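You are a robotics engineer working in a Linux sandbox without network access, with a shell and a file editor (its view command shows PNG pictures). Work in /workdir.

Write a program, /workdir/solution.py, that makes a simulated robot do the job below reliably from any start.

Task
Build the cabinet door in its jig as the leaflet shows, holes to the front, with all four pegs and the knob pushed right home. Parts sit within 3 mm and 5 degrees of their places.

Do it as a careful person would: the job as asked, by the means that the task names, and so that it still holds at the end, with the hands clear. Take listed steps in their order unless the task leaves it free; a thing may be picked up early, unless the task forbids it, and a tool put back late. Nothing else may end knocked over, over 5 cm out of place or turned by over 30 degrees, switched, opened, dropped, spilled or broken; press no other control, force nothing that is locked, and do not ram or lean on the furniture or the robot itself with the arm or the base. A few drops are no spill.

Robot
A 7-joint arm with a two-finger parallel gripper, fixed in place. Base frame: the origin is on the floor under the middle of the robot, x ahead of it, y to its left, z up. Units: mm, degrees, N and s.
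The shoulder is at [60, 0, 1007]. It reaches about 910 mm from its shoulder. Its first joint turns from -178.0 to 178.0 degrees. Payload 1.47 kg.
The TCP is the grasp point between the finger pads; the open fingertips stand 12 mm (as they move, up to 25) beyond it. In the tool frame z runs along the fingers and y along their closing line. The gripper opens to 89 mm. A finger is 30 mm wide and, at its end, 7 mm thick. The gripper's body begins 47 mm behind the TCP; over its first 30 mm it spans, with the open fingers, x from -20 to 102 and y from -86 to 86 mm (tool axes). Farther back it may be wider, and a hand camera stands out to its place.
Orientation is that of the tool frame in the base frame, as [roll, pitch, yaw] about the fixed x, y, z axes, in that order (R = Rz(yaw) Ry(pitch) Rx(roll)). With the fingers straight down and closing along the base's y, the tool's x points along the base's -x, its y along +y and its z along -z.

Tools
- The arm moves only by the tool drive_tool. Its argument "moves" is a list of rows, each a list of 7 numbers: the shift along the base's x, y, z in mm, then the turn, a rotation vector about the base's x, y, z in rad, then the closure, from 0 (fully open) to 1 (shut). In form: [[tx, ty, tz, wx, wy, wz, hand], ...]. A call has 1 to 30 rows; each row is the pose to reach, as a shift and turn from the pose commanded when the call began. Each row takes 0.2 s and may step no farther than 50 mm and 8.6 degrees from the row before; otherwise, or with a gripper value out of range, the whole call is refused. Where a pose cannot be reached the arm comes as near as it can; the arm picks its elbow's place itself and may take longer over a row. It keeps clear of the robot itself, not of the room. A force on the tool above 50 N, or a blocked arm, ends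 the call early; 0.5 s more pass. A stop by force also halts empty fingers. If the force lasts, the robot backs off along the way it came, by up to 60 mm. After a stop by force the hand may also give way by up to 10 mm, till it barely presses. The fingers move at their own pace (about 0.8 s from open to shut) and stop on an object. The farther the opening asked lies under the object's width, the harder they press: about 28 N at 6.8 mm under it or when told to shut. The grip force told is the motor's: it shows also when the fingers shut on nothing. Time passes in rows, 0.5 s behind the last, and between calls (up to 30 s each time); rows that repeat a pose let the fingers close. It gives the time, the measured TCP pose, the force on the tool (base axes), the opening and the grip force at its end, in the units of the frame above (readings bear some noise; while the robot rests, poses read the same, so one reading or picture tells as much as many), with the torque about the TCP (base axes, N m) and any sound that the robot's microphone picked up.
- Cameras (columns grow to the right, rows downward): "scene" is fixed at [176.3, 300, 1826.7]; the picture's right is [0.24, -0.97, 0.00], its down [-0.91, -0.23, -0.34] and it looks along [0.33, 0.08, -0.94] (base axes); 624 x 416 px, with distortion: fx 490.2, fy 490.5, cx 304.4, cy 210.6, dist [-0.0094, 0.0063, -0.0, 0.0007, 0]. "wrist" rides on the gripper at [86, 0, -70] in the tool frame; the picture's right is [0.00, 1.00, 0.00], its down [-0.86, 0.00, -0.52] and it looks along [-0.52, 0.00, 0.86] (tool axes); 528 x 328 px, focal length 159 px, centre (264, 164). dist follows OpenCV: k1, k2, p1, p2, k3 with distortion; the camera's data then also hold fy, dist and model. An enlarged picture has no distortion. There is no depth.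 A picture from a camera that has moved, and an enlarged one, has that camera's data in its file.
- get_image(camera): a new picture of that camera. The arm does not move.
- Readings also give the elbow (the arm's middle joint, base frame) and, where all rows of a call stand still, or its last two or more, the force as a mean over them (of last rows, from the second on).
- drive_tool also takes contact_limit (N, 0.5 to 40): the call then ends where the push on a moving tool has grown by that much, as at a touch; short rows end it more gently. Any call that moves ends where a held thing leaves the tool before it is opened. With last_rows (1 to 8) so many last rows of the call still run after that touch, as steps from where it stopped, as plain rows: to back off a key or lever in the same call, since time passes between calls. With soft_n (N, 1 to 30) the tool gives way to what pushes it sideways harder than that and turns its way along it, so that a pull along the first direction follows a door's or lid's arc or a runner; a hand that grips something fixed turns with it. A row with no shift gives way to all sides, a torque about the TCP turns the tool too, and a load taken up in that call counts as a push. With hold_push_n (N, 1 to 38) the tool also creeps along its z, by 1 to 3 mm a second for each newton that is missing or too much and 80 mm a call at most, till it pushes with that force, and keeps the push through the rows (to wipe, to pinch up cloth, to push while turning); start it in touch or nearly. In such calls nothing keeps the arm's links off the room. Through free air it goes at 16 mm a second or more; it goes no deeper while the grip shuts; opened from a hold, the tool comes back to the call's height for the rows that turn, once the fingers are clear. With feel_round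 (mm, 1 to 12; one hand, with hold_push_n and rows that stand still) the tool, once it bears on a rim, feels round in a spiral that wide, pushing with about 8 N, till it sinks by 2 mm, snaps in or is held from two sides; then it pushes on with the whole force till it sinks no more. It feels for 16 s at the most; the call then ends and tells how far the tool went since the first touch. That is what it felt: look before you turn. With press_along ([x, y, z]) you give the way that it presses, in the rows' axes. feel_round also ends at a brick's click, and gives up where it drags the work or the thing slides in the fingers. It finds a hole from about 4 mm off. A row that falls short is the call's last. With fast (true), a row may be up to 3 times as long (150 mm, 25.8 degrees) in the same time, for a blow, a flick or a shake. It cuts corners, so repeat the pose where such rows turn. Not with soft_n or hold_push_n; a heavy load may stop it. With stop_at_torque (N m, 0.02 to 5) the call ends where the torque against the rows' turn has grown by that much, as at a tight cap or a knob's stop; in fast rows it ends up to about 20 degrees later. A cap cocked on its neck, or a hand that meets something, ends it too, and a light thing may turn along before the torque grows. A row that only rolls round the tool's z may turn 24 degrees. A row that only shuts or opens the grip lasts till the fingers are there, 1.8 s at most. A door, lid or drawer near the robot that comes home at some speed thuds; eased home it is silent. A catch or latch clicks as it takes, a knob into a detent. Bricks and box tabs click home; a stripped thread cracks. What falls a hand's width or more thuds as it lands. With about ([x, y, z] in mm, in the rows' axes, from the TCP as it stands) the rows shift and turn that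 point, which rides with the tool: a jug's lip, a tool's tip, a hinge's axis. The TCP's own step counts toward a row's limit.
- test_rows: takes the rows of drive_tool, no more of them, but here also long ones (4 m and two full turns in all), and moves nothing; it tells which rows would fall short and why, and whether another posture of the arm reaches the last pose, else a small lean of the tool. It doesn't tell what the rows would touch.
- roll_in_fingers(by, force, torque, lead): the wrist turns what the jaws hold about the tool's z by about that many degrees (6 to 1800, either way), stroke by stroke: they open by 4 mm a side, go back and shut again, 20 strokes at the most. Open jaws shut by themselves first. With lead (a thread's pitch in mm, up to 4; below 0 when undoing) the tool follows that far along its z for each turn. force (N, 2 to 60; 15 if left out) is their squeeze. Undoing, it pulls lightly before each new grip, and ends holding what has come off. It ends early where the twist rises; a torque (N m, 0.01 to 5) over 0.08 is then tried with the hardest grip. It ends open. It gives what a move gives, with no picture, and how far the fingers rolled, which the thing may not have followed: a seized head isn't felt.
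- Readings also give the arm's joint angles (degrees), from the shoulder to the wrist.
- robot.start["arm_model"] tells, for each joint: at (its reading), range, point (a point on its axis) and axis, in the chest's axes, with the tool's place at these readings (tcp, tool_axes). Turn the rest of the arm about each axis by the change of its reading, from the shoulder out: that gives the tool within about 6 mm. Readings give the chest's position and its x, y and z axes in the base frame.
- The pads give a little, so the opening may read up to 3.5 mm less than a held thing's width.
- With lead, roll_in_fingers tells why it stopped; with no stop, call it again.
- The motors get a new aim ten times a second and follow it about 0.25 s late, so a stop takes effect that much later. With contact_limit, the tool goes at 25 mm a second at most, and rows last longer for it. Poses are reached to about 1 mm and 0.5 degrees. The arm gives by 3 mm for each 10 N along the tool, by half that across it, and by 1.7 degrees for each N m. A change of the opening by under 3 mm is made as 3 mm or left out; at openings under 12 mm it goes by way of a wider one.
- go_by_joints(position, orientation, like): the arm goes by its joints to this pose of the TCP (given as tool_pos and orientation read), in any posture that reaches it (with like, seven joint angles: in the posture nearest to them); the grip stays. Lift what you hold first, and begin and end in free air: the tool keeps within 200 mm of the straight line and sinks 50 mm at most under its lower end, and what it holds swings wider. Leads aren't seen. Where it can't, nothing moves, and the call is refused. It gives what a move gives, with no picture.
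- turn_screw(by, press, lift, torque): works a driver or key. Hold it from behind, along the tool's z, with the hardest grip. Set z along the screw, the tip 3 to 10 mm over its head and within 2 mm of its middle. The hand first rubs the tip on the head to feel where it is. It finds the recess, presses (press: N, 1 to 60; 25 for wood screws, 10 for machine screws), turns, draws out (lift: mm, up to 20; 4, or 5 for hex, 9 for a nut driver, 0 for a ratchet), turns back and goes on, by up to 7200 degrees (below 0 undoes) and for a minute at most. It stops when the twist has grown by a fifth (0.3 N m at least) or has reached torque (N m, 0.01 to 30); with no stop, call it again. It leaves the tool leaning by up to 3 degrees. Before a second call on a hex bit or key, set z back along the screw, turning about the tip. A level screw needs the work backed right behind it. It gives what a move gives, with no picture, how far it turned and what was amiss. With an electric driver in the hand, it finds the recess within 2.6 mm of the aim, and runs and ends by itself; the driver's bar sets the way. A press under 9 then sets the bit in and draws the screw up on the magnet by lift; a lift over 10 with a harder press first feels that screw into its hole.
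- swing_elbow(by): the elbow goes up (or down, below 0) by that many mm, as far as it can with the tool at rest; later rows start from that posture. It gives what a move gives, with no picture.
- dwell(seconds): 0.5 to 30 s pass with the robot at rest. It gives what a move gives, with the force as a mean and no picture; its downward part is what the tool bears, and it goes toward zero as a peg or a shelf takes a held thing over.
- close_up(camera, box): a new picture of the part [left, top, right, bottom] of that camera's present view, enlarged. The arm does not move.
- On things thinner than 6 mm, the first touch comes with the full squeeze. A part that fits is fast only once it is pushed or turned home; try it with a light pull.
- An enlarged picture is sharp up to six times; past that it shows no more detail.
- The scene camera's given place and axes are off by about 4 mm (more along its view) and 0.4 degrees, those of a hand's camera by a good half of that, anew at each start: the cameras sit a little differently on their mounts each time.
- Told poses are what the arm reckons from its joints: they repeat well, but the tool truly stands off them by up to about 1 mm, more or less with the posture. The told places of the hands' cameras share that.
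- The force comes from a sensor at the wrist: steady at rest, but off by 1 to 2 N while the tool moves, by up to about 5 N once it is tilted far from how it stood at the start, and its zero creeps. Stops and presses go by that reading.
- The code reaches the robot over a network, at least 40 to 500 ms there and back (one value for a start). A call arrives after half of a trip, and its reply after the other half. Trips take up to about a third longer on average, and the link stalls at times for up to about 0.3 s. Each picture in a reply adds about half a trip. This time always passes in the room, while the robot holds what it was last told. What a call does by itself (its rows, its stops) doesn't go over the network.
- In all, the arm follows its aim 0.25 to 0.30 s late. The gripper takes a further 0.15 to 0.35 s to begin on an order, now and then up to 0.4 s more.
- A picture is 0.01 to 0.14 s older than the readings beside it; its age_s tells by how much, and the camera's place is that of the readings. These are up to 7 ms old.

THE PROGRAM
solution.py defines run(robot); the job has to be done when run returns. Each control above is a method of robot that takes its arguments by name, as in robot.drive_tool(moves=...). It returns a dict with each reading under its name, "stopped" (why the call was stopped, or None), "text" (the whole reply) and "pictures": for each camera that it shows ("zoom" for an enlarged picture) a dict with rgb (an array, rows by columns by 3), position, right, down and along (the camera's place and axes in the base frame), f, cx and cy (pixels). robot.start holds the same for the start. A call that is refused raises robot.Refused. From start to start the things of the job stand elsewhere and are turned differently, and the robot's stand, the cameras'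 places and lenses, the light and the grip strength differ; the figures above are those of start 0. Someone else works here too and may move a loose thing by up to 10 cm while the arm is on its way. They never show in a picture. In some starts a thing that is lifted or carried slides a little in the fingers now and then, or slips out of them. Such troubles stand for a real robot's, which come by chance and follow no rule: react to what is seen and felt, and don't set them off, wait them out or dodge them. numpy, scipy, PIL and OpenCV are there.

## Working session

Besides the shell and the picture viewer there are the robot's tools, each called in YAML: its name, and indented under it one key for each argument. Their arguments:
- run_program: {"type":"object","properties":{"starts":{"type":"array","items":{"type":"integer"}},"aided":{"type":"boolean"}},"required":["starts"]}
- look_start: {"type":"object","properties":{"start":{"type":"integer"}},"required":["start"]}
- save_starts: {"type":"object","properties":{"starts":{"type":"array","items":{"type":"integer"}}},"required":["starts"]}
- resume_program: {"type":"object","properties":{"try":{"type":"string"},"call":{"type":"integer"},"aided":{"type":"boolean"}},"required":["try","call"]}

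Start 0 reads:
time: 0.0
tool_pos: [40.9, 471.6, 1041.1]
orientation: [180.0, 0.0, -180.0]
ft_force: [0.0, 0.0, 0.0]
moment: [0.0, 0.0, 0.0]
finger_gap: 88.7
gripper_force: 0.0
joint angles: [91.7, -1.4, 0.5, 106.4, 0.0, 75.0, -87.8]
elbow: [58.0, 44.9, 1300.8]
chest position: [-0.1, -0.1, 1007.0]
chest axes: [[1.0, 0.0002, 0.0], [-0.0002, 1.0, 0.0], [0.0, 0.0, 1.0]]
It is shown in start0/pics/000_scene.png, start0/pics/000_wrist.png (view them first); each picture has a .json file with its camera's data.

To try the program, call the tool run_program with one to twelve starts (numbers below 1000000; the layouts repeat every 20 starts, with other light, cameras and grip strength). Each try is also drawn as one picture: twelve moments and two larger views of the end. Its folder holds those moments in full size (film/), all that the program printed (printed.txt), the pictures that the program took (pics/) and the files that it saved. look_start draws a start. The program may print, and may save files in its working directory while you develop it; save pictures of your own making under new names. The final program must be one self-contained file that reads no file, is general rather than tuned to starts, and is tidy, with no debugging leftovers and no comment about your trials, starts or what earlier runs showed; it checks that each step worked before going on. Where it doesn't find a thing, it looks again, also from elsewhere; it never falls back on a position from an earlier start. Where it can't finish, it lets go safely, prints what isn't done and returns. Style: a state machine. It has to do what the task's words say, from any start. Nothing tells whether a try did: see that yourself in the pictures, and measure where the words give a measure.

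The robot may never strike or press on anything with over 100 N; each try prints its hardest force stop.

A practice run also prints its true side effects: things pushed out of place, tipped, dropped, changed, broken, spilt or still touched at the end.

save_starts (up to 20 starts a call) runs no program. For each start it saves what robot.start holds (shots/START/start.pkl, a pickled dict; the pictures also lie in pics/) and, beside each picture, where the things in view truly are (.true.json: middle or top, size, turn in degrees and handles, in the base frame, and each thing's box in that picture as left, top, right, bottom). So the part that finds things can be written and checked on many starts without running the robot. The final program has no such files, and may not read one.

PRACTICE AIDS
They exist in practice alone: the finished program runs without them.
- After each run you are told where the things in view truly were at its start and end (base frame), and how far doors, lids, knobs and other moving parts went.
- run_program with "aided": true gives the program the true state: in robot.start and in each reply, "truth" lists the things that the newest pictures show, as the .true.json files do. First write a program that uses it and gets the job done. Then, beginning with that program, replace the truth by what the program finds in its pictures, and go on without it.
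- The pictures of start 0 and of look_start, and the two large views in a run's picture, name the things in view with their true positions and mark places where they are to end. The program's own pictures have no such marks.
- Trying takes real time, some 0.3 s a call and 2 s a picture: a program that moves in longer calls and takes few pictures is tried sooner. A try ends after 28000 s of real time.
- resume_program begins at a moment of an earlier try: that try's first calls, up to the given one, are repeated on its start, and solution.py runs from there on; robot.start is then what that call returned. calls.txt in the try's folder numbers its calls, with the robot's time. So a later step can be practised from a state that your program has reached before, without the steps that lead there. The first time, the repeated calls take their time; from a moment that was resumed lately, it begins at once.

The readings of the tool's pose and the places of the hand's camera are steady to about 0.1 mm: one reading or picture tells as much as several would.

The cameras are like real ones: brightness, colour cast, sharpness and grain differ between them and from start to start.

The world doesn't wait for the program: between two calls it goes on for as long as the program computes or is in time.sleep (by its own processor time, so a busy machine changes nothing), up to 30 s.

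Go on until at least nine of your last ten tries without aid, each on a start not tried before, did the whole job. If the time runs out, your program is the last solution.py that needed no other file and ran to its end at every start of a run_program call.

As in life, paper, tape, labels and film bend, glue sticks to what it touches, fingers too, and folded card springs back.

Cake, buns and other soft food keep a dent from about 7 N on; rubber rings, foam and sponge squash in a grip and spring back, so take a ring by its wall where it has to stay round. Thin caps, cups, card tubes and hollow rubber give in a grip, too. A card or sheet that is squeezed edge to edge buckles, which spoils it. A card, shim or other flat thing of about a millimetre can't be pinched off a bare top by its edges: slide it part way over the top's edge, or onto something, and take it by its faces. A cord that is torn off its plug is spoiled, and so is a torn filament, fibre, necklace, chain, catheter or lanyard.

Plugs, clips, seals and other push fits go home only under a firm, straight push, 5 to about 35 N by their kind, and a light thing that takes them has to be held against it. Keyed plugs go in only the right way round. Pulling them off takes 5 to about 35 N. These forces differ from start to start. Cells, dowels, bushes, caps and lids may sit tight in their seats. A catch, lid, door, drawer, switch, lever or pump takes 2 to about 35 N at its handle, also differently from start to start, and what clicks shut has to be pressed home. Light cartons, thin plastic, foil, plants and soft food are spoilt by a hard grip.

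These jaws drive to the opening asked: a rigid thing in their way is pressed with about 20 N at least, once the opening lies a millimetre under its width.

```bash
cd /workdir; ls -laR . | head -50; cat start0/pics/*.json; nproc; free -g; python3 -c "import cv2, numpy, scipy; print(cv2.__version__, numpy.__version__, scipy.__version__)"
```

```text
.:
total 16
drwxr-xr-x  4 agent agent 4096 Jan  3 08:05 .
drwxr-xr-x 22 root  root  4096 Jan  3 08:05 ..
drwxr-xr-x  2 agent agent 4096 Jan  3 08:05 pics
drwxr-xr-x  3 agent agent 4096 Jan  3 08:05 start0

./pics:
total 8
drwxr-xr-x 2 agent agent 4096 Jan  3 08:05 .
drwxr-xr-x 4 agent agent 4096 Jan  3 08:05 ..

./start0:
total 12
drwxr-xr-x 3 agent agent 4096 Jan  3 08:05 .
drwxr-xr-x 4 agent agent 4096 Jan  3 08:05 ..
drwxr-xr-x 2 agent agent 4096 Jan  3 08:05 pics

./start0/pics:
total 640
drwxr-xr-x 2 agent agent   4096 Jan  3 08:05 .
drwxr-xr-x 3 agent agent   4096 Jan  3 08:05 ..
-rw-r--r-- 1 agent agent    269 Jan  1  1970 000_scene.json
-rw-r--r-- 1 agent agent 411421 Jan  1  1970 000_scene.png
-rw-r--r-- 1 agent agent    194 Jan  1  1970 000_wrist.json
-rw-r--r-- 1 agent agent 222151 Jan  1  1970 000_wrist.png
{"position": [176.3, 300.0, 1826.7], "right": [0.241, -0.9705, 0.0], "down": [-0.912, -0.2265, -0.342], "along": [0.3319, 0.0824, -0.9397], "f": 490.2, "cx": 304.4, "cy": 210.6, "fy": 490.5, "dist": [-0.0094, 0.0063, -0.0, 0.0007, 0], "model": "radial", "age_s": 0.084}{"position": [-44.4, 472.3, 1111.1], "right": [0.0007, 1.0, 0.0002], "down": [0.8552, -0.0007, 0.5184], "along": [0.5184, -0.0002, -0.8552], "f": 159.0, "cx": 264.0, "cy": 164.0, "age_s": 0.017}2
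               total        used        free      shared  buff/cache   available
Mem:               3           0           3           0           0           3
Swap:              0           0           0
4.12.0 2.3.5 1.16.1
```

View /workdir/start0/pics/000_scene.png

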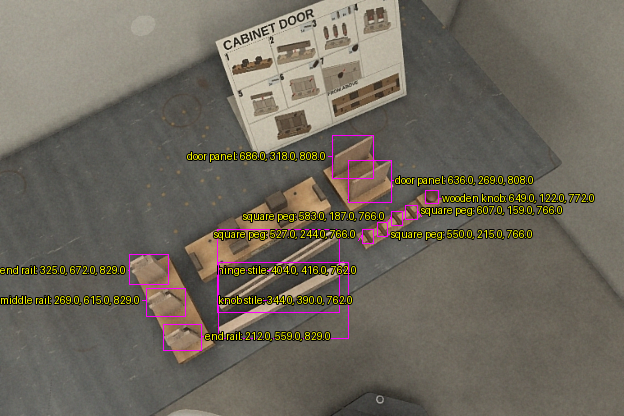

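View /workdir/start0/pics/000_wrist.png

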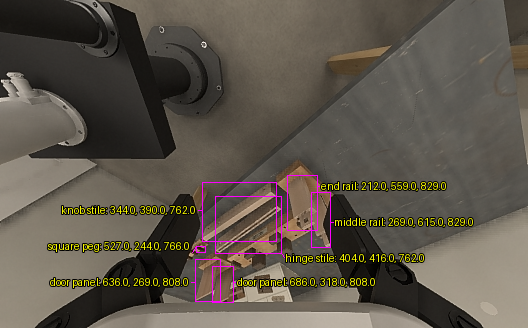

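save_starts:
  starts: [0,1,2,3,4,5,6,7,8,9,10,11,12,13,14,15,16,17,18,19]

```text
shots/0: start.pkl, pics/000_scene.true.json, pics/000_wrist.true.json
shots/1: start.pkl, pics/000_scene.true.json, pics/000_wrist.true.json
shots/2: start.pkl, pics/000_scene.true.json, pics/000_wrist.true.json
shots/3: start.pkl, pics/000_scene.true.json, pics/000_wrist.true.json
shots/4: start.pkl, pics/000_scene.true.json, pics/000_wrist.true.json
shots/5: start.pkl, pics/000_scene.true.json, pics/000_wrist.true.json
shots/6: start.pkl, pics/000_scene.true.json, pics/000_wrist.true.json
shots/7: start.pkl, pics/000_scene.true.json, pics/000_wrist.true.json
shots/8: start.pkl, pics/000_scene.true.json, pics/000_wrist.true.json
shots/9: start.pkl, pics/000_scene.true.json, pics/000_wrist.true.json
shots/10: start.pkl, pics/000_scene.true.json, pics/000_wrist.true.json
shots/11: start.pkl, pics/000_scene.true.json, pics/000_wrist.true.json
shots/12: start.pkl, pics/000_scene.true.json, pics/000_wrist.true.json
shots/13: start.pkl, pics/000_scene.true.json, pics/000_wrist.true.json
shots/14: start.pkl, pics/000_scene.true.json, pics/000_wrist.true.json
shots/15: start.pkl, pics/000_scene.true.json, pics/000_wrist.true.json
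shots/16: start.pkl, pics/000_scene.true.json, pics/000_wrist.true.json
shots/17: start.pkl, pics/000_scene.true.json, pics/000_wrist.true.json
shots/18: start.pkl, pics/000_scene.true.json, pics/000_wrist.true.json
shots/19: start.pkl, pics/000_scene.true.json, pics/000_wrist.true.json
```

```bash
cd /workdir; cat > solution.py <<'EOF'
import pickle
def run(robot):
    s = robot.start
    for k,v in s.items():
        if k!='pictures': print(k, v)
    for box in ([210,0,420,150],[215,20,320,90],[300,0,405,70],[230,75,335,145],[310,50,415,120],[170,160,350,290],[200,220,360,345],[120,240,230,370],[310,125,410,215],[350,180,454,255]):
        r = robot.close_up(camera='scene', box=box)
        print({k:v for k,v in r['pictures']['zoom'].items() if k!='rgb'}, r['pictures']['zoom']['rgb'].shape)
    print(r['text'])
    print(dir(robot))
EOF
```

```text
(no output)
```

run_program:
  starts: [0]
  aided: true

```text
start 0: the program ran to its end; ended at 6 s after 10 calls; force stops 0; side effects: none; picture: runs/002_start0/film.png
truly, at the start (base frame, mm): hinge stile middle [404.0, 416.0, 762.0], turned -43.0 degrees; knob stile middle [344.0, 390.0, 762.0], turned -48.0 degrees; end rail middle [212.0, 559.0, 829.0], turned -45.0 degrees; middle rail middle [269.0, 615.0, 829.0], turned -45.0 degrees; end rail middle [325.0, 672.0, 829.0], turned 135.0 degrees; door panel middle [636.0, 269.0, 808.0], turned -45.0 degrees; door panel middle [686.0, 318.0, 808.0], turned -45.0 degrees; square peg middle [527.0, 244.0, 766.0], turned -45.0 degrees; square peg middle [550.0, 215.0, 766.0], turned -43.0 degrees; square peg middle [583.0, 187.0, 766.0], turned -45.0 degrees; square peg middle [607.0, 159.0, 766.0], turned -42.0 degrees; wooden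 knob middle [649.0, 122.0, 772.0], turned -45.0 degrees
truly, at the end (base frame, mm): hinge stile middle [404.0, 416.0, 762.0], turned -43.0 degrees; knob stile middle [344.0, 390.0, 762.0], turned -48.0 degrees; end rail middle [212.0, 559.0, 829.0], turned -45.0 degrees; middle rail middle [269.0, 615.0, 829.0], turned -45.0 degrees; end rail middle [325.0, 672.0, 829.0], turned 135.0 degrees; door panel middle [636.0, 269.0, 808.0], turned -45.0 degrees; door panel middle [686.0, 318.0, 808.0], turned -45.0 degrees; square peg middle [527.0, 244.0, 766.0], turned -45.0 degrees; square peg middle [550.0, 215.0, 766.0], turned -43.0 degrees; square peg middle [583.0, 187.0, 766.0], turned -45.0 degrees; square peg middle [607.0, 159.0, 766.0], turned -42.0 degrees; wooden knob middle [649.0, 122.0, 772.0], turned -45.0 degrees
176.3,  300. , 1826.7]), 'right': array([ 0.241 , -0.9705,  0.    ]), 'down': array([-0.912 , -0.2265, -0.342 ]), 'along': array([ 0.3319,  0.0824, -0.9397]), 'f': 2889.6, 'cx': 28.2, 'cy': 1242.5, 'age_s': 0.105} (414, 624, 3)
{'position': array([ 176.3,  300. , 1826.7]), 'right': array([ 0.241 , -0.9705,  0.    ]), 'down': array([-0.912 , -0.2265, -0.342 ]), 'along': array([ 0.3319,  0.0824, -0.9397]), 'f': 2892.9, 'cx': 441.3, 'cy': 800.5, 'age_s': 0.088} (414, 624, 3)
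{'position': array([ 176.3,  300. , 1826.7]), 'right': array([ 0.241 , -0.9705,  0.    ]), 'down': array([-0.912 , -0.2265, -0.342 ]), 'along': array([ 0.3319,  0.0824, -0.9397]), 'f': 2896.3, 'cx': -31.4, 'cy': 949.0, 'age_s': 0.107} (414, 624, 3)
{'position': array([ 176.3,  300. , 1826.7]), 'right': array([ 0.241 , -0.9705,  0.    ]), 'down': array([-0.912 , -0.2265, -0.342 ]), 'along': array([ 0.3319,  0.0824, -0.9397]), 'f': 1560.7, 'cx': 453.6, 'cy': 160.9, 'age_s': 0.096} (414, 624, 3)
{'position': array([ 176.3,  300. , 1826.7]), 'right': array([ 0.241 , -0.9705,  0.    ]), 'down': array([-0.912 , -0.2265, -0.342 ]), 'along': array([ 0.3319,  0.0824, -0.9397]), 'f': 1621.1, 'cx': 392.8, 'cy': -31.1, 'age_s': 0.061} (414, 624, 3)
{'position': array([ 176.3,  300. , 1826.7]), 'right': array([ 0.241 , -0.9705,  0.    ]), 'down': array([-0.912 , -0.2265, -0.342 ]), 'along': array([ 0.3319,  0.0824, -0.9397]), 'f': 1556.7, 'cx': 723.7, 'cy': -93.5, 'age_s': 0.05} (414, 624, 3)
{'position': array([ 176.3,  300. , 1826.7]), 'right': array([ 0.241 , -0.9705,  0.    ]), 'down': array([-0.912 , -0.2265, -0.342 ]), 'along': array([ 0.3319,  0.0824, -0.9397]), 'f': 2254.2, 'cx': 56.2, 'cy': 393.4, 'age_s': 0.05} (414, 624, 3)
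{'position': array([ 176.3,  300. , 1826.7]), 'right': array([ 0.241 , -0.9705,  0.    ]), 'down': array([-0.912 , -0.2265, -0.342 ]), 'along': array([ 0.3319,  0.0824, -0.9397]), 'f': 2703.0, 'cx': -226.3, 'cy': 168.8, 'age_s': 0.092} (414, 624, 3)
5.51 times; it has an f, cx and cy of its own
['Refused', '__class__', '__copy__', '__deepcopy__', '__delattr__', '__dict__', '__dir__', '__doc__', '__eq__', '__firstlineno__', '__format__', '__ge__', '__getattr__', '__getattribute__', '__getstate__', '__gt__', '__hash__', '__init__', '__init_subclass__', '__le__', '__lt__', '__module__', '__ne__', '__new__', '__reduce__', '__reduce_ex__', '__repr__', '__setattr__', '__sizeof__', '__static_attributes__', '__str__', '__subclasshook__', '__weakref__', '_answer', '_n', 'start']
```

```bash
cd /workdir; ls -R runs/002_start0 | head -60; head -c 7000 runs/002_start0/printed.txt; echo; cat shots/0/pics/000_scene.true.json
```

```text
runs/002_start0:
calls.txt
film
film.png
pics
printed.txt
solution.py

runs/002_start0/film:
00_0s.png
01_0s.png
02_0s.png
03_5s.png
04_5s.png
05_5s.png
06_5s.png
07_5s.png
08_5s.png
09_6s.png
10_6s.png
11_6s.png

runs/002_start0/pics:
000_scene.json
000_scene.png
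000_wrist.json
000_wrist.png
001_zoom.json
001_zoom.png
002_zoom.json
002_zoom.png
003_zoom.json
003_zoom.png
004_zoom.json
004_zoom.png
005_zoom.json
005_zoom.png
006_zoom.json
006_zoom.png
007_zoom.json
007_zoom.png
008_zoom.json
008_zoom.png
009_zoom.json
009_zoom.png
011_zoom.json
011_zoom.png
stopped None
text time: 0.0
tool_pos: [40.9, 471.6, 1041.1]
orientation: [180.0, 0.0, -180.0]
ft_force: [0.0, 0.0, 0.0]
moment: [0.0, 0.0, 0.0]
finger_gap: 88.7
gripper_force: 0.0
joint angles: [91.7, -1.4, 0.5, 106.4, 0.0, 75.0, -87.8]
elbow: [58.0, 44.9, 1300.8]
chest position: [-0.1, -0.1, 1007.0]
chest axes: [[1.0, 0.0002, 0.0], [-0.0002, 1.0, 0.0], [0.0, 0.0, 1.0]]
time 0.0
tool_pos [40.9, 471.6, 1041.1]
orientation [180.0, 0.0, -180.0]
ft_force [0.0, 0.0, 0.0]
moment [0.0, 0.0, 0.0]
finger_gap 88.7
gripper_force 0.0
joint angles [91.7, -1.4, 0.5, 106.4, 0.0, 75.0, -87.8]
elbow [58.0, 44.9, 1300.8]
chest position [-0.1, -0.1, 1007.0]
chest axes [[1.0, 0.0002, 0.0], [-0.0002, 1.0, 0.0], [0.0, 0.0, 1.0]]
truth [{'name': 'hinge stile', 'centre': [404.0, 416.0, 762.0], 'size': [300.0, 45.0, 19.0], 'yaw': -43.0, 'tilt': 90, 'foot_top_z': [740.0, 785.0]}, {'name': 'knob stile', 'centre': [344.0, 390.0, 762.0], 'size': [300.0, 45.0, 19.0], 'yaw': -48.0, 'tilt': 90, 'foot_top_z': [740.0, 785.0]}, {'name': 'end rail', 'centre': [212.0, 559.0, 829.0], 'size': [45.0, 166.0, 19.0], 'yaw': -45.0, 'tilt': 90, 'foot_top_z': [746.0, 912.0]}, {'name': 'middle rail', 'centre': [269.0, 615.0, 829.0], 'size': [45.0, 166.0, 19.0], 'yaw': -45.0, 'tilt': 90, 'foot_top_z': [746.0, 912.0]}, {'name': 'end rail', 'centre': [325.0, 672.0, 829.0], 'size': [45.0, 166.0, 19.0], 'yaw': 135.0, 'tilt': 90, 'foot_top_z': [746.0, 912.0]}, {'name': 'door panel', 'centre': [636.0, 269.0, 808.0], 'size': [96.0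, 125.0, 6.0], 'yaw': -45.0, 'tilt': 90, 'foot_top_z': [746.0, 871.0]}, {'name': 'door panel', 'centre': [686.0, 318.0, 808.0], 'size': [96.0, 125.0, 6.0], 'yaw': -45.0, 'tilt': 90, 'foot_top_z': [746.0, 871.0]}, {'name': 'square peg', 'centre': [527.0, 244.0, 766.0], 'size': [8.0, 8.0, 34.0], 'yaw': -45.0, 'tilt': 90, 'foot_top_z': [762.0, 770.0]}, {'name': 'square peg', 'centre': [550.0, 215.0, 766.0], 'size': [8.0, 8.0, 34.0], 'yaw': -43.0, 'tilt': 90, 'foot_top_z': [762.0, 770.0]}, {'name': 'square peg', 'centre': [583.0, 187.0, 766.0], 'size': [8.0, 8.0, 34.0], 'yaw': -45.0, 'tilt': 90, 'foot_top_z': [762.0, 770.0]}, {'name': 'square peg', 'centre': [607.0, 159.0, 766.0], 'size': [8.0, 8.0, 34.0], 'yaw': -42.0, 'tilt': 90, 'foot_top_z': [762.0, 770.0]}, {'name': 'wooden knob', 'centre': [649.0, 122.0, 772.0], 'size': [28.0, 28.0, 41.0], 'yaw': -45.0, 'tilt': 0, 'foot_top_z': [752.0, 793.0]}]
arm_model {'at': [91.72, -1.44, 0.55, 106.39, 0.01, 75.02, -87.76], 'range': [[-175.0, 175.0], [-116.0, 118.0], [-175.0, 175.0], [-3.0, 181.0], [-175.0, 175.0], [-95.0, 178.0], [-175.0, 175.0]], 'point': [[60.0, 0.0, 0.0], [60.0, 0.0, 0.0], [60.2, -7.4, 292.9], [58.1, 45.1, 294.2], [44.3, 395.7, 280.8], [44.3, 395.7, 280.8], [41.3, 471.7, 183.8]], 'axis': [[0.0, 0.0, 1.0], [-0.9996, -0.03, 0.0], [0.0008, -0.0251, 0.9997], [-0.9992, -0.0396, -0.0002], [-0.0382, 0.9654, -0.2579], [-0.9992, -0.0395, -0.0001], [0.0001, 0.0006, -1.0]], 'slides': [False, False, False, False, False, False, False], 'tcp': [41.3, 471.8, 34.0], 'tool_axes': [[-1.0, -0.0005, 0.0], [-0.0005, 1.0, 0.0006], [0.0001, 0.0006, -1.0]]}
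{'position': array([ 176.3,  300. , 1826.7]), 'right': array([ 0.241 , -0.9705,  0.    ]), 'down': array([-0.912 , -0.2265, -0.342 ]), 'along': array([ 0.3319,  0.0824, -0.9397]), 'f': 1350.0, 'cx': 282.9, 'cy': 580.7, 'age_s': 0.057} (414, 624, 3)
{'position': array([ 176.3,  300. , 1826.7]), 'right': array([ 0.241 , -0.9705,  0.    ]), 'down': array([-0.912 , -0.2265, -0.342 ]), 'along': array([ 0.3319,  0.0824, -0.9397]), 'f': 2886.2, 'cx': 529.7, 'cy': 1123.6, 'age_s': 0.056} (414, 624, 3)
{'position': array([ 176.3,  300. , 1826.7]), 'right': array([ 0.241 , -0.9705,  0.    ]), 'down': array([-0.912 , -0.2265, -0.342 ]), 'along': array([ 0.3319,  0.0824, -0.9397]), 'f': 2889.6, 'cx': 28.2, 'cy': 1242.5, 'age_s': 0.105} (414, 624, 3)
{'position': array([ 176.3,  300. , 1826.7]), 'right': array([ 0.241 , -0.9705,  0.    ]), 'down': array([-0.912 , -0.2265, -0.342 ]), 'along': array([ 0.3319,  0.0824, -0.9397]), 'f': 2892.9, 'cx': 441.3, 'cy': 800.5, 'age_s': 0.088} (414, 624, 3)
{'position': array([ 176.3,  300. , 1826.7]), 'right': array([ 0.241 , -0.9705,  0.    ]), 'down': array([-0.912 , -0.2265, -0.342 ]), 'along': array([ 0.3319,  0.0824, -0.9397]), 'f': 2896.3, 'cx': -31.4, 'cy': 949.0, 'age_s': 0.107} (414, 624, 3)
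{'position': array([ 176.3,  300. , 1826.7]), 'right': array([ 0.241 , -0.9705,  0.    ]), 'down': array([-0.912 , -0.2265, -0.342 ]), 'along': array([ 0.3319,  0.0824, -0.9397]), 'f': 1560.7, 'cx': 453.6, 'cy': 160.9, 'age_s': 0.096} (414, 624, 3)
{'position': array([ 176.3,  300. , 1826.7]), 'right': array([ 0.241 , -0.9705,  0.    ]), 'down': array([-0.912 , -0.2265, -0.342 ]), 'along': array([ 0.3319,  0.0824, -0.9397]), 'f': 1621.1, 'cx': 392.8, 'cy': -31.1, 'age_s': 0.061} (414, 624, 3)
{'position': array([ 176.3,  300. , 1826.7]), 'right': array([ 0.241 , -0.9705,  0.    ]), 'down': array([-0.912 , -0.2265, -0.342 ]), 'along': array([ 0.3319,  0.0824, -0.9397]), 'f': 1556.7, 'cx': 723.7, 'cy': -93.5, 'age_s': 0.05} (414, 624, 3)
{'position': array([ 176.3,  300. , 1826.7]), 'right': array([ 0.241 , -0.9705,  0.    ]), 'down': array([-0.912 , -0.2265, -0.342 ]), 'along': array([ 0.3319,  0.0824, -0.9397]), 'f': 2254.2, 'cx': 56.2, 'cy': 393.4, 'age_s': 0.05} (414, 624, 3)
{'position': array([ 176.3,  300. , 1826.7]), 'right': array([ 0.241 , -0.9705,  0.    ]), 'down': array([-0.912 , -0.2265, -0.342 ]), 'along': array([ 0.3319,  0.0824, -0.9397]), 'f': 2703.0, 'cx': -226.3, 'cy': 168.8, 'age_s': 0.092} (414, 624, 3)
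5.51 times; it has an f, cx and cy of its own
['Refused', '__class__', '__copy__', '__deepcopy__', '__delattr__', '__dict__', '__dir__', '__doc__', '__eq__', '__firstlineno__', '__format__', '__ge__', '__getattr__', '__getattribute__', '__getstate__', '__gt__', '__hash__', '__init__', '__init_subclass__', '__le__', '__lt__', '__module__', '__ne__', '__new__', '__reduce__', '__reduce_ex__', '__repr__', '__setattr__', '__sizeof__', '__static_attributes__', '__str__', '__subclasshook__', '__weakref__', '_answer', '_n', 'start']

{"time_s": 0.0, "things": [{"name": "hinge stile", "centre": [404.0, 416.0, 762.0], "size": [300.0, 45.0, 19.0], "yaw": -43.0, "tilt": 90, "foot_top_z": [740.0, 785.0], "box": [217, 229, 339, 312]}, {"name": "knob stile", "centre": [344.0, 390.0, 762.0], "size": [300.0, 45.0, 19.0], "yaw": -48.0, "tilt": 90, "foot_top_z": [740.0, 785.0], "box": [218, 262, 348, 338]}, {"name": "end rail", "centre": [212.0, 559.0, 829.0], "size": [45.0, 166.0, 19.0], "yaw": -45.0, "tilt": 90, "foot_top_z": [746.0, 912.0], "box": [163, 324, 201, 350]}, {"name": "middle rail", "centre": [269.0, 615.0, 829.0], "size": [45.0, 166.0, 19.0], "yaw": -45.0, "tilt": 90, "foot_top_z": [746.0, 912.0], "box": [146, 288, 185, 316]}, {"name": "end rail", "centre": [325.0, 672.0, 829.0], "size": [45.0, 166.0, 19.0], "yaw": 135.0, "tilt": 90, "foot_top_z": [746.0, 912.0], "box": [129, 254, 168, 284]}, {"name": "door panel", "centre": [636.0, 269.0, 808.0], "size": [96.0, 125.0, 6.0], "yaw": -45.0, "tilt": 90, "foot_top_z": [746.0, 871.0], "box": [348, 160, 391, 202]}, {"name": "door panel", "centre": [686.0, 318.0, 808.0], "size": [96.0, 125.0, 6.0], "yaw": -45.0, "tilt": 90, "foot_top_z": [746.0, 871.0], "box": [332, 135, 373, 178]}, {"name": "square peg", "centre": [527.0, 244.0, 766.0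], "size": [8.0, 8.0, 34.0], "yaw": -45.0, "tilt": 90, "foot_top_z": [762.0, 770.0], "box": [362, 229, 373, 243]}, {"name": "square peg", "centre": [550.0, 215.0, 766.0], "size": [8.0, 8.0, 34.0], "yaw": -43.0, "tilt": 90, "foot_top_z": [762.0, 770.0], "box": [377, 222, 387, 236]}, {"name": "square peg", "centre": [583.0, 187.0, 766.0], "size": [8.0, 8.0, 34.0], "yaw": -45.0, "tilt": 90, "foot_top_z": [762.0, 770.0], "box": [391, 211, 402, 225]}, {"name": "square peg", "centre": [607.0, 159.0, 766.0], "size": [8.0, 8.0, 34.0], "yaw": -42.0, "tilt": 90, "foot_top_z": [762.0, 770.0], "box": [405, 205, 417, 219]}, {"name": "wooden knob", "centre": [649.0, 122.0, 772.0], "size": [28.0, 28.0, 41.0], "yaw": -45.0, "tilt": 0, "foot_top_z": [752.0, 793.0], "box": [425, 190, 438, 203]}]}
```

View /workdir/runs/002_start0/pics/001_zoom.png

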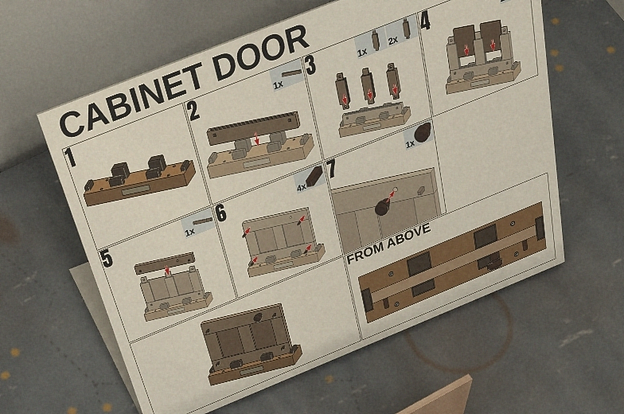

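```bash
cd /workdir; mkdir -p tools v; cat > tools/mont.py <<'EOF'
import sys, cv2, numpy as np
def mont(out, files, cols=2, scale=1.0):
    ims=[cv2.imread(f) if isinstance(f,str) else f for f in files]
    ims=[cv2.resize(i,None,fx=scale,fy=scale,interpolation=cv2.INTER_CUBIC if scale>1 else cv2.INTER_AREA) for i in ims]
    h=max(i.shape[0] for i in ims); w=max(i.shape[1] for i in ims)
    rows=(len(ims)+cols-1)//cols
    M=np.zeros((rows*h,cols*w,3),np.uint8)
    for k,i in enumerate(ims):
        M[k//cols*h:k//cols*h+i.shape[0],k%cols*w:k%cols*w+i.shape[1]]=i
    cv2.imwrite(out,M)
if __name__=='__main__':
    mont(sys.argv[1],sys.argv[4:],int(sys.argv[2]),float(sys.argv[3]))
EOF
P=runs/002_start0/pics; python3 tools/mont.py v/a.png 2 1.4 $P/002_zoom.png $P/003_zoom.png $P/004_zoom.png $P/005_zoom.png; python3 tools/mont.py v/b.png 2 1.2 $P/006_zoom.png $P/007_zoom.png $P/008_zoom.png $P/009_zoom.png $P/011_zoom.png
```

```text
(no output)
```

View /workdir/v/a.png

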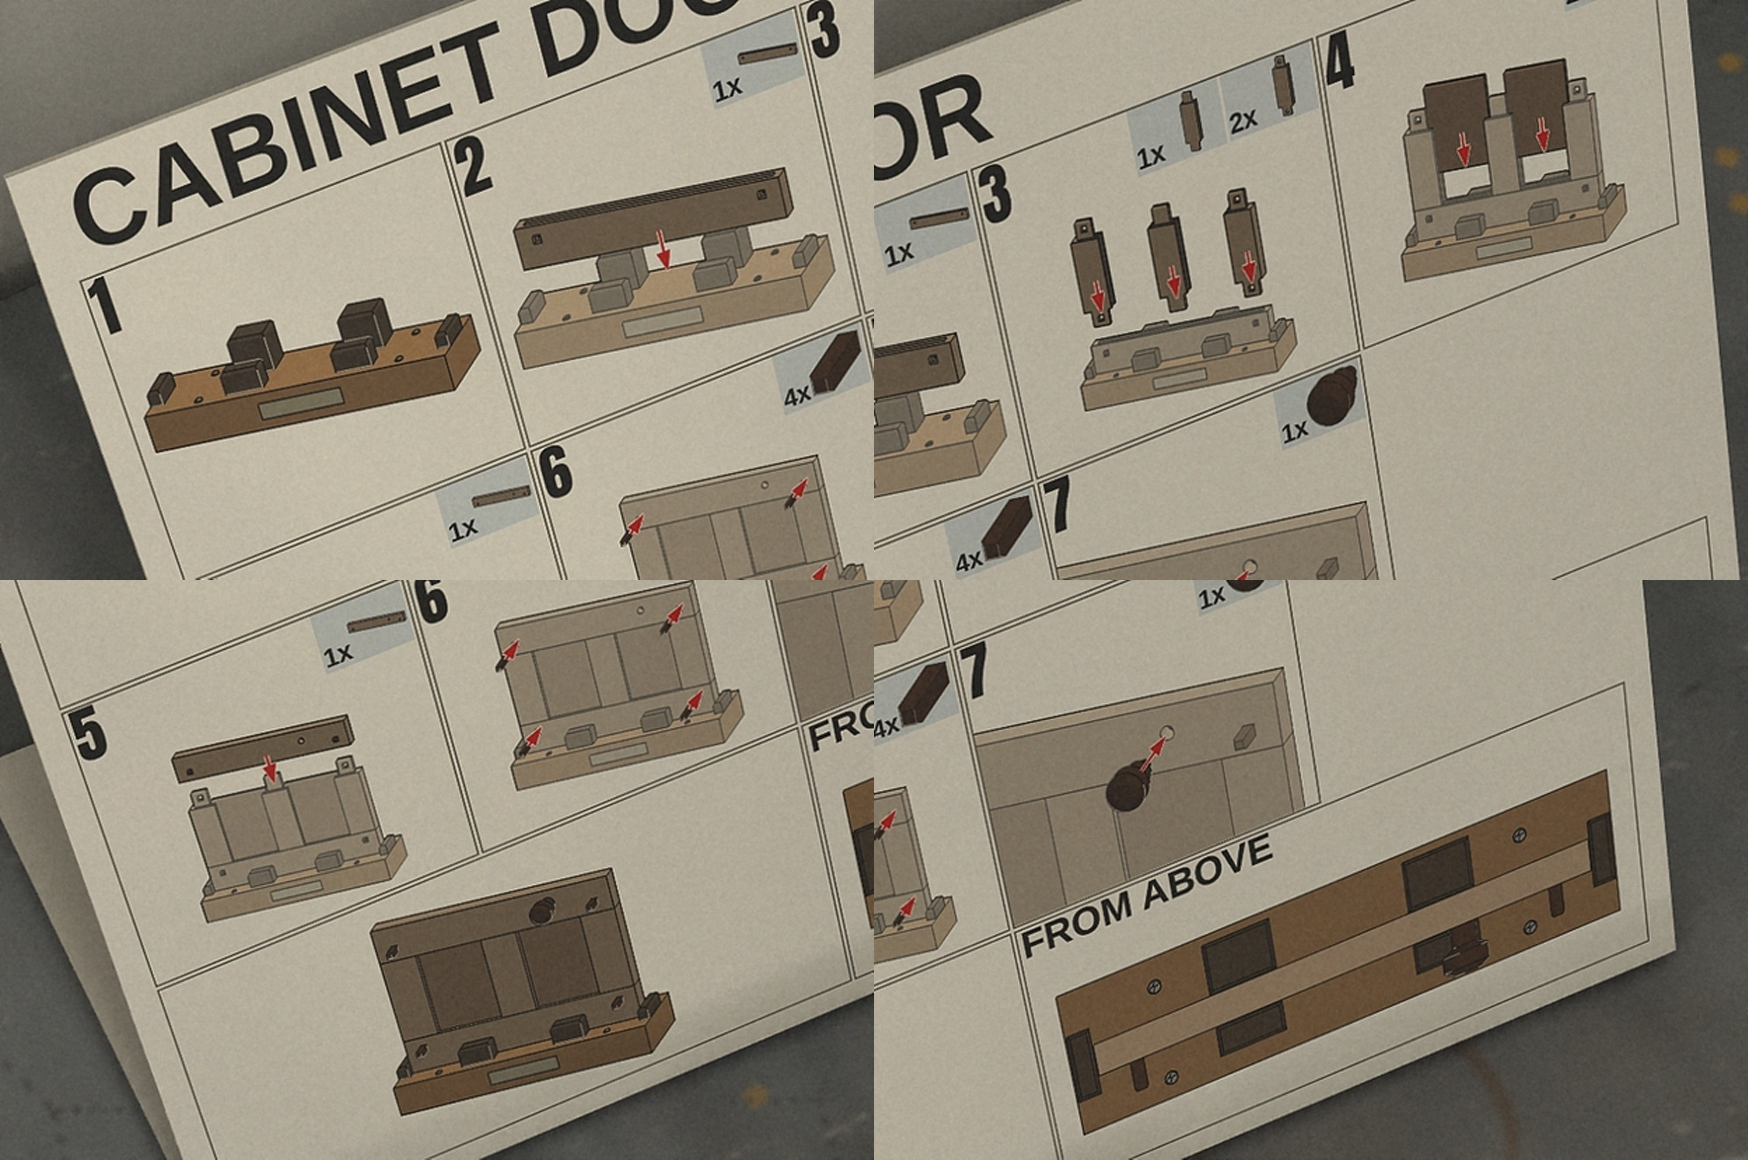

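View /workdir/v/b.png

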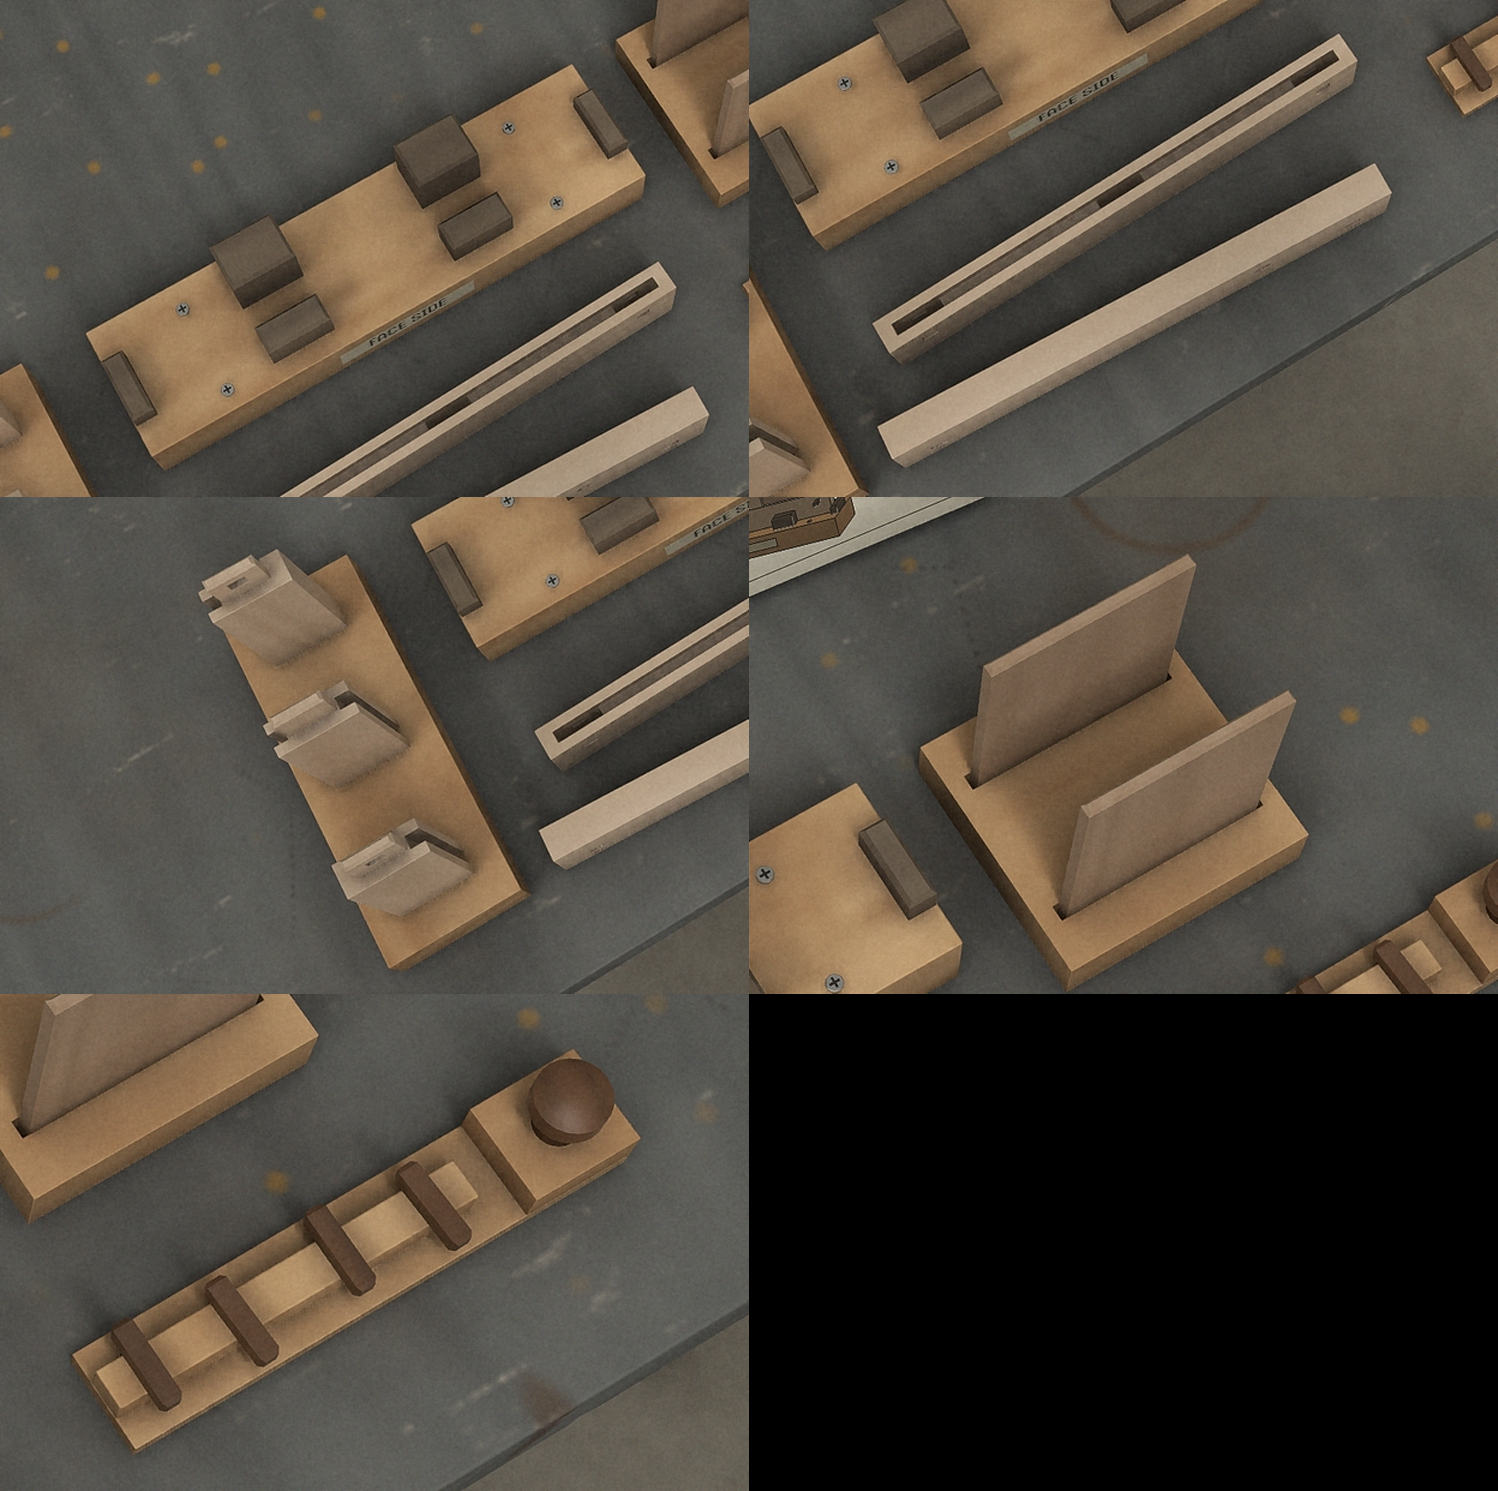

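```bash
cd /workdir; python3 tools/mont.py v/a.png 3 1.0 $(for i in 1 2 3 4 5 6 7 8 9; do echo shots/$i/pics/000_scene.png; done); python3 tools/mont.py v/b.png 3 1.0 $(for i in 10 11 12 13 14 15 16 17 18 19; do echo shots/$i/pics/000_scene.png; done)
python3 - <<'EOF'
import json,pickle,numpy as np
for i in range(20):
    s=pickle.load(open(f'shots/{i}/start.pkl','rb'))
    t=json.load(open(f'shots/{i}/pics/000_scene.true.json'))['things']
    c=s['pictures']['scene']
    print(i,s['tool_pos'],s['orientation'],s['chest position'],c['position'],c['along'],c['f'],s['pictures']['wrist']['f'])
    print('   ',' | '.join(f"{x['name'][:6]} {[int(v) for v in x['centre']]} {int(x['yaw'])}" for x in t))
    print('   ',set((x['name'],tuple(x['size'])) for x in t) if i<3 else '')
EOF
```

```text
0 [40.9, 471.6, 1041.1] [180.0, 0.0, -180.0] [-0.1, -0.1, 1007.0] [ 176.3  300.  1826.7] [ 0.3319  0.0824 -0.9397] 490.2 159.0
    hinge  [404, 416, 762] -43 | knob s [344, 390, 762] -48 | end ra [212, 559, 829] -45 | middle [269, 615, 829] -45 | end ra [325, 672, 829] 135 | door p [636, 269, 808] -45 | door p [686, 318, 808] -45 | square [527, 244, 766] -45 | square [550, 215, 766] -43 | square [583, 187, 766] -45 | square [607, 159, 766] -42 | wooden [649, 122, 772] -45
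    {('door panel', (96.0, 125.0, 6.0)), ('hinge stile', (300.0, 45.0, 19.0)), ('square peg', (8.0, 8.0, 34.0)), ('wooden knob', (28.0, 28.0, 41.0)), ('end rail', (45.0, 166.0, 19.0)), ('middle rail', (45.0, 166.0, 19.0)), ('knob stile', (300.0, 45.0, 19.0))}
1 [455.0, -119.9, 1074.9] [-180.0, 0.0, -180.0] [0.3, -0.1, 1007.1] [ 305.2    3.9 1839.4] [ 0.207   0.2415 -0.9481] 531.0 159.0
    hinge  [439, 244, 762] -46 | knob s [407, 179, 762] -46 | end ra [247, 382, 829] -45 | middle [304, 438, 829] -45 | end ra [361, 495, 829] 135 | door p [672, 92, 808] -45 | door p [721, 142, 808] -45 | square [561, 69, 766] -40 | square [590, 39, 766] -45 | square [619, 11, 766] -45 | square [647, -18, 766] -45 | wooden [739, -82, 760] -42
    {('door panel', (96.0, 125.0, 6.0)), ('hinge stile', (300.0, 45.0, 19.0)), ('square peg', (8.0, 8.0, 34.0)), ('wooden knob', (28.0, 28.0, 41.0)), ('end rail', (45.0, 166.0, 19.0)), ('middle rail', (45.0, 166.0, 19.0)), ('knob stile', (300.0, 45.0, 19.0))}
2 [391.2, -21.9, 1108.4] [180.0, 0.2, 179.9] [0.0, 0.1, 1007.0] [ 510.   -14.7 1835.4] [-0.0617  0.2646 -0.9624] 404.1 159.0
    hinge  [380, 268, 762] -47 | knob s [296, 252, 762] -46 | end ra [141, 417, 829] -45 | middle [198, 474, 829] -45 | end ra [255, 530, 829] 135 | door p [566, 127, 808] -45 | door p [615, 177, 808] -45 | square [462, 100, 766] -52 | square [489, 69, 766] -40 | square [517, 37, 766] -40 | square [541, 23, 766] -47 | wooden [614, -63, 760] -64
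    {('door panel', (96.0, 125.0, 6.0)), ('hinge stile', (300.0, 45.0, 19.0)), ('square peg', (8.0, 8.0, 34.0)), ('wooden knob', (28.0, 28.0, 41.0)), ('end rail', (45.0, 166.0, 19.0)), ('middle rail', (45.0, 166.0, 19.0)), ('knob stile', (300.0, 45.0, 19.0))}
3 [244.2, 383.7, 1097.0] [180.0, 0.0, -180.0] [0.1, 0.1, 1007.1] [ 321.3  -15.1 1823.3] [ 0.158   0.1718 -0.9724] 526.4 159.0
    hinge  [433, 281, 762] -42 | knob s [371, 244, 762] -45 | end ra [212, 417, 829] -45 | middle [269, 474, 829] -45 | end ra [325, 530, 829] 135 | door p [636, 127, 808] -45 | door p [686, 177, 808] -45 | square [526, 104, 766] -39 | square [566, 61, 766] -46 | square [583, 46, 766] -45 | square [612, 18, 766] -45 | wooden [649, -20, 772] -45
    
4 [416.1, -156.7, 1057.7] [180.0, 0.2, -179.9] [0.0, 0.0, 1007.1] [ 447.    70.5 1929.9] [ 0.1144  0.1522 -0.9817] 449.0 159.0
    hinge  [505, 274, 762] -40 | knob s [440, 229, 762] -44 | end ra [283, 417, 829] -45 | middle [339, 474, 829] -45 | end ra [396, 530, 829] 135 | door p [707, 127, 808] -45 | door p [757, 177, 808] -45 | square [604, 103, 766] -47 | square [634, 72, 766] -46 | square [659, 43, 766] -48 | square [681, 12, 766] -44 | wooden [720, -20, 772] -45
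    
5 [189.2, 340.2, 1033.1] [180.0, 0.1, -180.0] [-0.1, -0.2, 1006.9] [ 319.7 -176.3 1850.1] [ 0.1719  0.2815 -0.944 ] 558.7 159.0
    hinge  [355, 280, 762] -51 | knob s [304, 226, 762] -44 | end ra [141, 417, 829] -45 | middle [198, 474, 829] -45 | end ra [254, 530, 829] 135 | door p [566, 127, 808] -45 | door p [615, 177, 808] -45 | square [456, 103, 766] -45 | square [489, 69, 766] -47 | square [510, 46, 766] -46 | square [549, 14, 766] -43 | wooden [612, -81, 751] 140
    
6 [338.6, 138.2, 1116.4] [179.9, 0.0, -180.0] [0.0, 0.0, 1007.0] [ 364.   100.8 1821.6] [-0.0083  0.1376 -0.9904] 391.9 159.0
    hinge  [328, 322, 762] -43 | knob s [258, 271, 762] -58 | end ra [106, 453, 829] -45 | middle [163, 509, 829] -45 | end ra [219, 566, 829] 135 | door p [530, 163, 808] -45 | door p [580, 212, 808] -45 | square [428, 136, 766] -53 | square [452, 104, 766] -44 | square [488, 75, 766] -44 | square [506, 53, 766] -45 | wooden [538, -22, 751] -176
    
7 [417.8, 198.9, 1042.6] [179.9, 0.0, -180.0] [-0.0, -0.0, 1006.9] [-419.3  721.8 1717.9] [ 0.6499 -0.3816 -0.6572] 558.7 159.0
    hinge  [414, 295, 762] -43 | knob s [356, 277, 762] -42 | end ra [177, 453, 829] -45 | middle [233, 509, 829] -45 | end ra [290, 566, 829] 135 | door p [601, 163, 808] -45 | door p [650, 212, 808] -45 | square [501, 129, 766] -41 | square [521, 108, 766] -41 | square [548, 81, 766] -45 | square [576, 53, 766] -45 | wooden [680, -44, 751] 29
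    
8 [250.9, 451.7, 1063.4] [180.0, 0.0, 180.0] [0.2, -0.1, 1007.1] [ 504.2  -23.8 1850.3] [-0.0226  0.2635 -0.9644] 469.2 159.0
    hinge  [380, 312, 762] -53 | knob s [320, 278, 762] -42 | end ra [177, 453, 829] -45 | middle [233, 509, 829] -45 | end ra [290, 566, 829] 135 | door p [601, 163, 808] -45 | door p [650, 212, 808] -45 | square [489, 145, 766] -46 | square [508, 124, 766] -49 | square [541, 91, 766] -41 | square [576, 53, 766] -45 | wooden [614, 16, 772] -45
    
9 [144.8, 358.9, 1079.5] [180.0, 0.0, -180.0] [-0.1, -0.2, 1007.0] [ 174.   354.4 1819.6] [ 0.3148 -0.1813 -0.9317] 395.0 159.0
    hinge  [388, 302, 762] -46 | knob s [394, 234, 762] -45 | end ra [212, 417, 829] -45 | middle [269, 474, 829] -45 | end ra [325, 530, 829] 135 | door p [636, 127, 808] -45 | door p [686, 177, 808] -45 | square [525, 110, 766] -67 | square [559, 65, 766] -48 | square [591, 39, 766] -41 | square [612, 18, 766] -45 | wooden [688, -80, 751] 138
    
10 [381.0, 374.5, 1114.9] [180.0, 0.0, 179.9] [-0.0, -0.1, 1007.1] [ 150.7 -216.9 1864.1] [ 0.3269  0.0692 -0.9425] 504.9 159.0
    hinge  [519, 43, 762] -90 | knob s [422, 65, 762] -92 | end ra [445, 295, 829] -90 | middle [525, 295, 829] -90 | end ra [605, 295, 829] 90 | door p [540, -210, 808] -90 | door p [610, -210, 808] -90 | square [444, -139, 766] -90 | square [447, -175, 766] -94 | square [444, -211, 766] -99 | square [441, -281, 766] -91 | wooden [439, -394, 751] 8
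    
11 [417.6, -105.1, 1061.5] [-180.0, 0.0, -180.0] [-0.0, 0.1, 1007.0] [ 236.5  269.5 1830.1] [ 0.1472 -0.1108 -0.9829] 334.8 159.0
    hinge  [375, 238, 762] -45 | knob s [305, 213, 762] -43 | end ra [177, 382, 829] -45 | middle [233, 438, 829] -45 | end ra [290, 495, 829] 135 | door p [601, 92, 808] -45 | door p [651, 142, 808] -45 | square [491, 67, 766] -45 | square [518, 43, 766] -54 | square [556, 4, 766] -55 | square [576, -18, 766] -45 | wooden [664, -106, 751] 59
    
12 [439.1, 150.9, 1017.4] [180.0, 0.0, -179.9] [0.0, 0.1, 1006.9] [ 528.   154.3 1871.9] [ 0.0577  0.1343 -0.9893] 380.9 159.0
    hinge  [531, 331, 762] -41 | knob s [463, 247, 762] -48 | end ra [318, 453, 829] -45 | middle [375, 509, 829] -45 | end ra [431, 566, 829] 135 | door p [742, 163, 808] -45 | door p [792, 212, 808] -45 | square [630, 138, 766] -48 | square [661, 110, 766] -45 | square [692, 77, 766] -51 | square [720, 53, 766] -44 | wooden [818, -41, 751] 37
    
13 [225.2, 475.8, 1109.2] [179.9, 0.0, 180.0] [-0.0, 0.1, 1007.0] [ 428.  -329.2 1666.7] [ 0.0731  0.5927 -0.8021] 523.6 159.0
    hinge  [343, 344, 762] -43 | knob s [278, 289, 762] -50 | end ra [141, 488, 829] -45 | middle [198, 545, 829] -45 | end ra [254, 601, 829] 135 | door p [566, 198, 808] -45 | door p [615, 248, 808] -45 | square [451, 176, 766] -50 | square [484, 145, 766] -45 | square [507, 122, 766] -53 | square [532, 103, 766] -47 | wooden [612, -2, 751] -12
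    
14 [409.0, 268.5, 1048.8] [180.0, 0.1, -180.0] [0.0, 0.1, 1007.1] [ 289.2   72.9 1836.8] [ 0.2978  0.2121 -0.9308] 558.7 159.0
    hinge  [522, 332, 762] -40 | knob s [491, 266, 762] -42 | end ra [318, 453, 829] -45 | middle [375, 509, 829] -45 | end ra [431, 566, 829] 135 | door p [742, 163, 808] -45 | door p [792, 212, 808] -45 | square [633, 138, 766] -45 | square [649, 116, 766] -45 | square [689, 81, 766] -45 | square [708, 61, 766] -45 | wooden [788, -9, 751] 180
    
15 [163.5, 488.7, 1109.6] [179.9, 0.0, -179.9] [-0.0, -0.2, 1007.1] [ 307.1  -95.3 1815.4] [ 0.1608  0.2349 -0.9586] 525.5 159.0
    hinge  [394, 250, 762] -49 | knob s [322, 188, 762] -43 | end ra [177, 382, 829] -45 | middle [233, 438, 829] -45 | end ra [290, 495, 829] 135 | door p [601, 92, 808] -45 | door p [651, 142, 808] -45 | square [487, 76, 766] -53 | square [511, 45, 766] -40 | square [542, 16, 766] -40 | square [576, -18, 766] -45 | wooden [614, -55, 772] -45
    
16 [381.6, 86.9, 1088.0] [179.9, 0.0, -179.9] [-0.1, 0.0, 1006.9] [ 323.6   26.8 2158.6] [ 0.1231  0.2663 -0.956 ] 558.7 159.0
    hinge  [414, 409, 762] -48 | knob s [339, 367, 762] -47 | end ra [212, 559, 829] -45 | middle [269, 615, 829] -45 | end ra [325, 672, 829] 135 | door p [636, 269, 808] -45 | door p [686, 318, 808] -45 | square [519, 246, 766] -48 | square [543, 225, 766] -46 | square [576, 194, 766] -41 | square [612, 159, 766] -45 | wooden [683, 85, 751] -176
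    
17 [449.7, 109.1, 1015.9] [180.0, 0.0, 180.0] [-0.0, -0.0, 1006.9] [ 418.9   80.2 1827.9] [ 0.0609  0.2976 -0.9527] 486.7 159.0
    hinge  [412, 447, 762] -50 | knob s [387, 373, 762] -52 | end ra [212, 559, 829] -45 | middle [269, 615, 829] -45 | end ra [325, 672, 829] 135 | door p [636, 269, 808] -45 | door p [686, 318, 808] -45 | square [530, 240, 766] -54 | square [555, 216, 766] -45 | square [583, 187, 766] -45 | square [610, 160, 766] -60 | wooden [660, 82, 751] -2
    
18 [44.4, 466.5, 1018.0] [179.9, 0.0, -179.9] [0.0, 0.2, 1006.9] [ 300.  -265.8 1621.3] [ 0.2162  0.6056 -0.7658] 550.9 159.0
    hinge  [369, 409, 762] -54 | knob s [342, 302, 762] -50 | end ra [177, 523, 829] -45 | middle [233, 580, 829] -45 | end ra [290, 636, 829] 135 | door p [601, 233, 808] -45 | door p [650, 283, 808] -45 | square [491, 209, 766] -45 | square [524, 177, 766] -41 | square [557, 139, 766] -48 | square [576, 124, 766] -45 | wooden [671, 35, 751] -91
    
19 [387.0, 341.8, 1103.6] [-180.0, 0.0, -180.0] [0.1, -0.0, 1007.1] [ 242.9  -67.4 2158.3] [ 0.145   0.248  -0.9579] 558.7 159.0
    hinge  [398, 295, 762] -41 | knob s [308, 257, 762] -49 | end ra [177, 453, 829] -45 | middle [233, 509, 829] -45 | end ra [290, 566, 829] 135 | door p [601, 163, 808] -45 | door p [650, 212, 808] -45 | square [496, 138, 766] -46 | square [515, 113, 766] -49 | square [550, 83, 766] -49 | square [576, 53, 766] -45 | wooden [671, -24, 751] 121
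    
```

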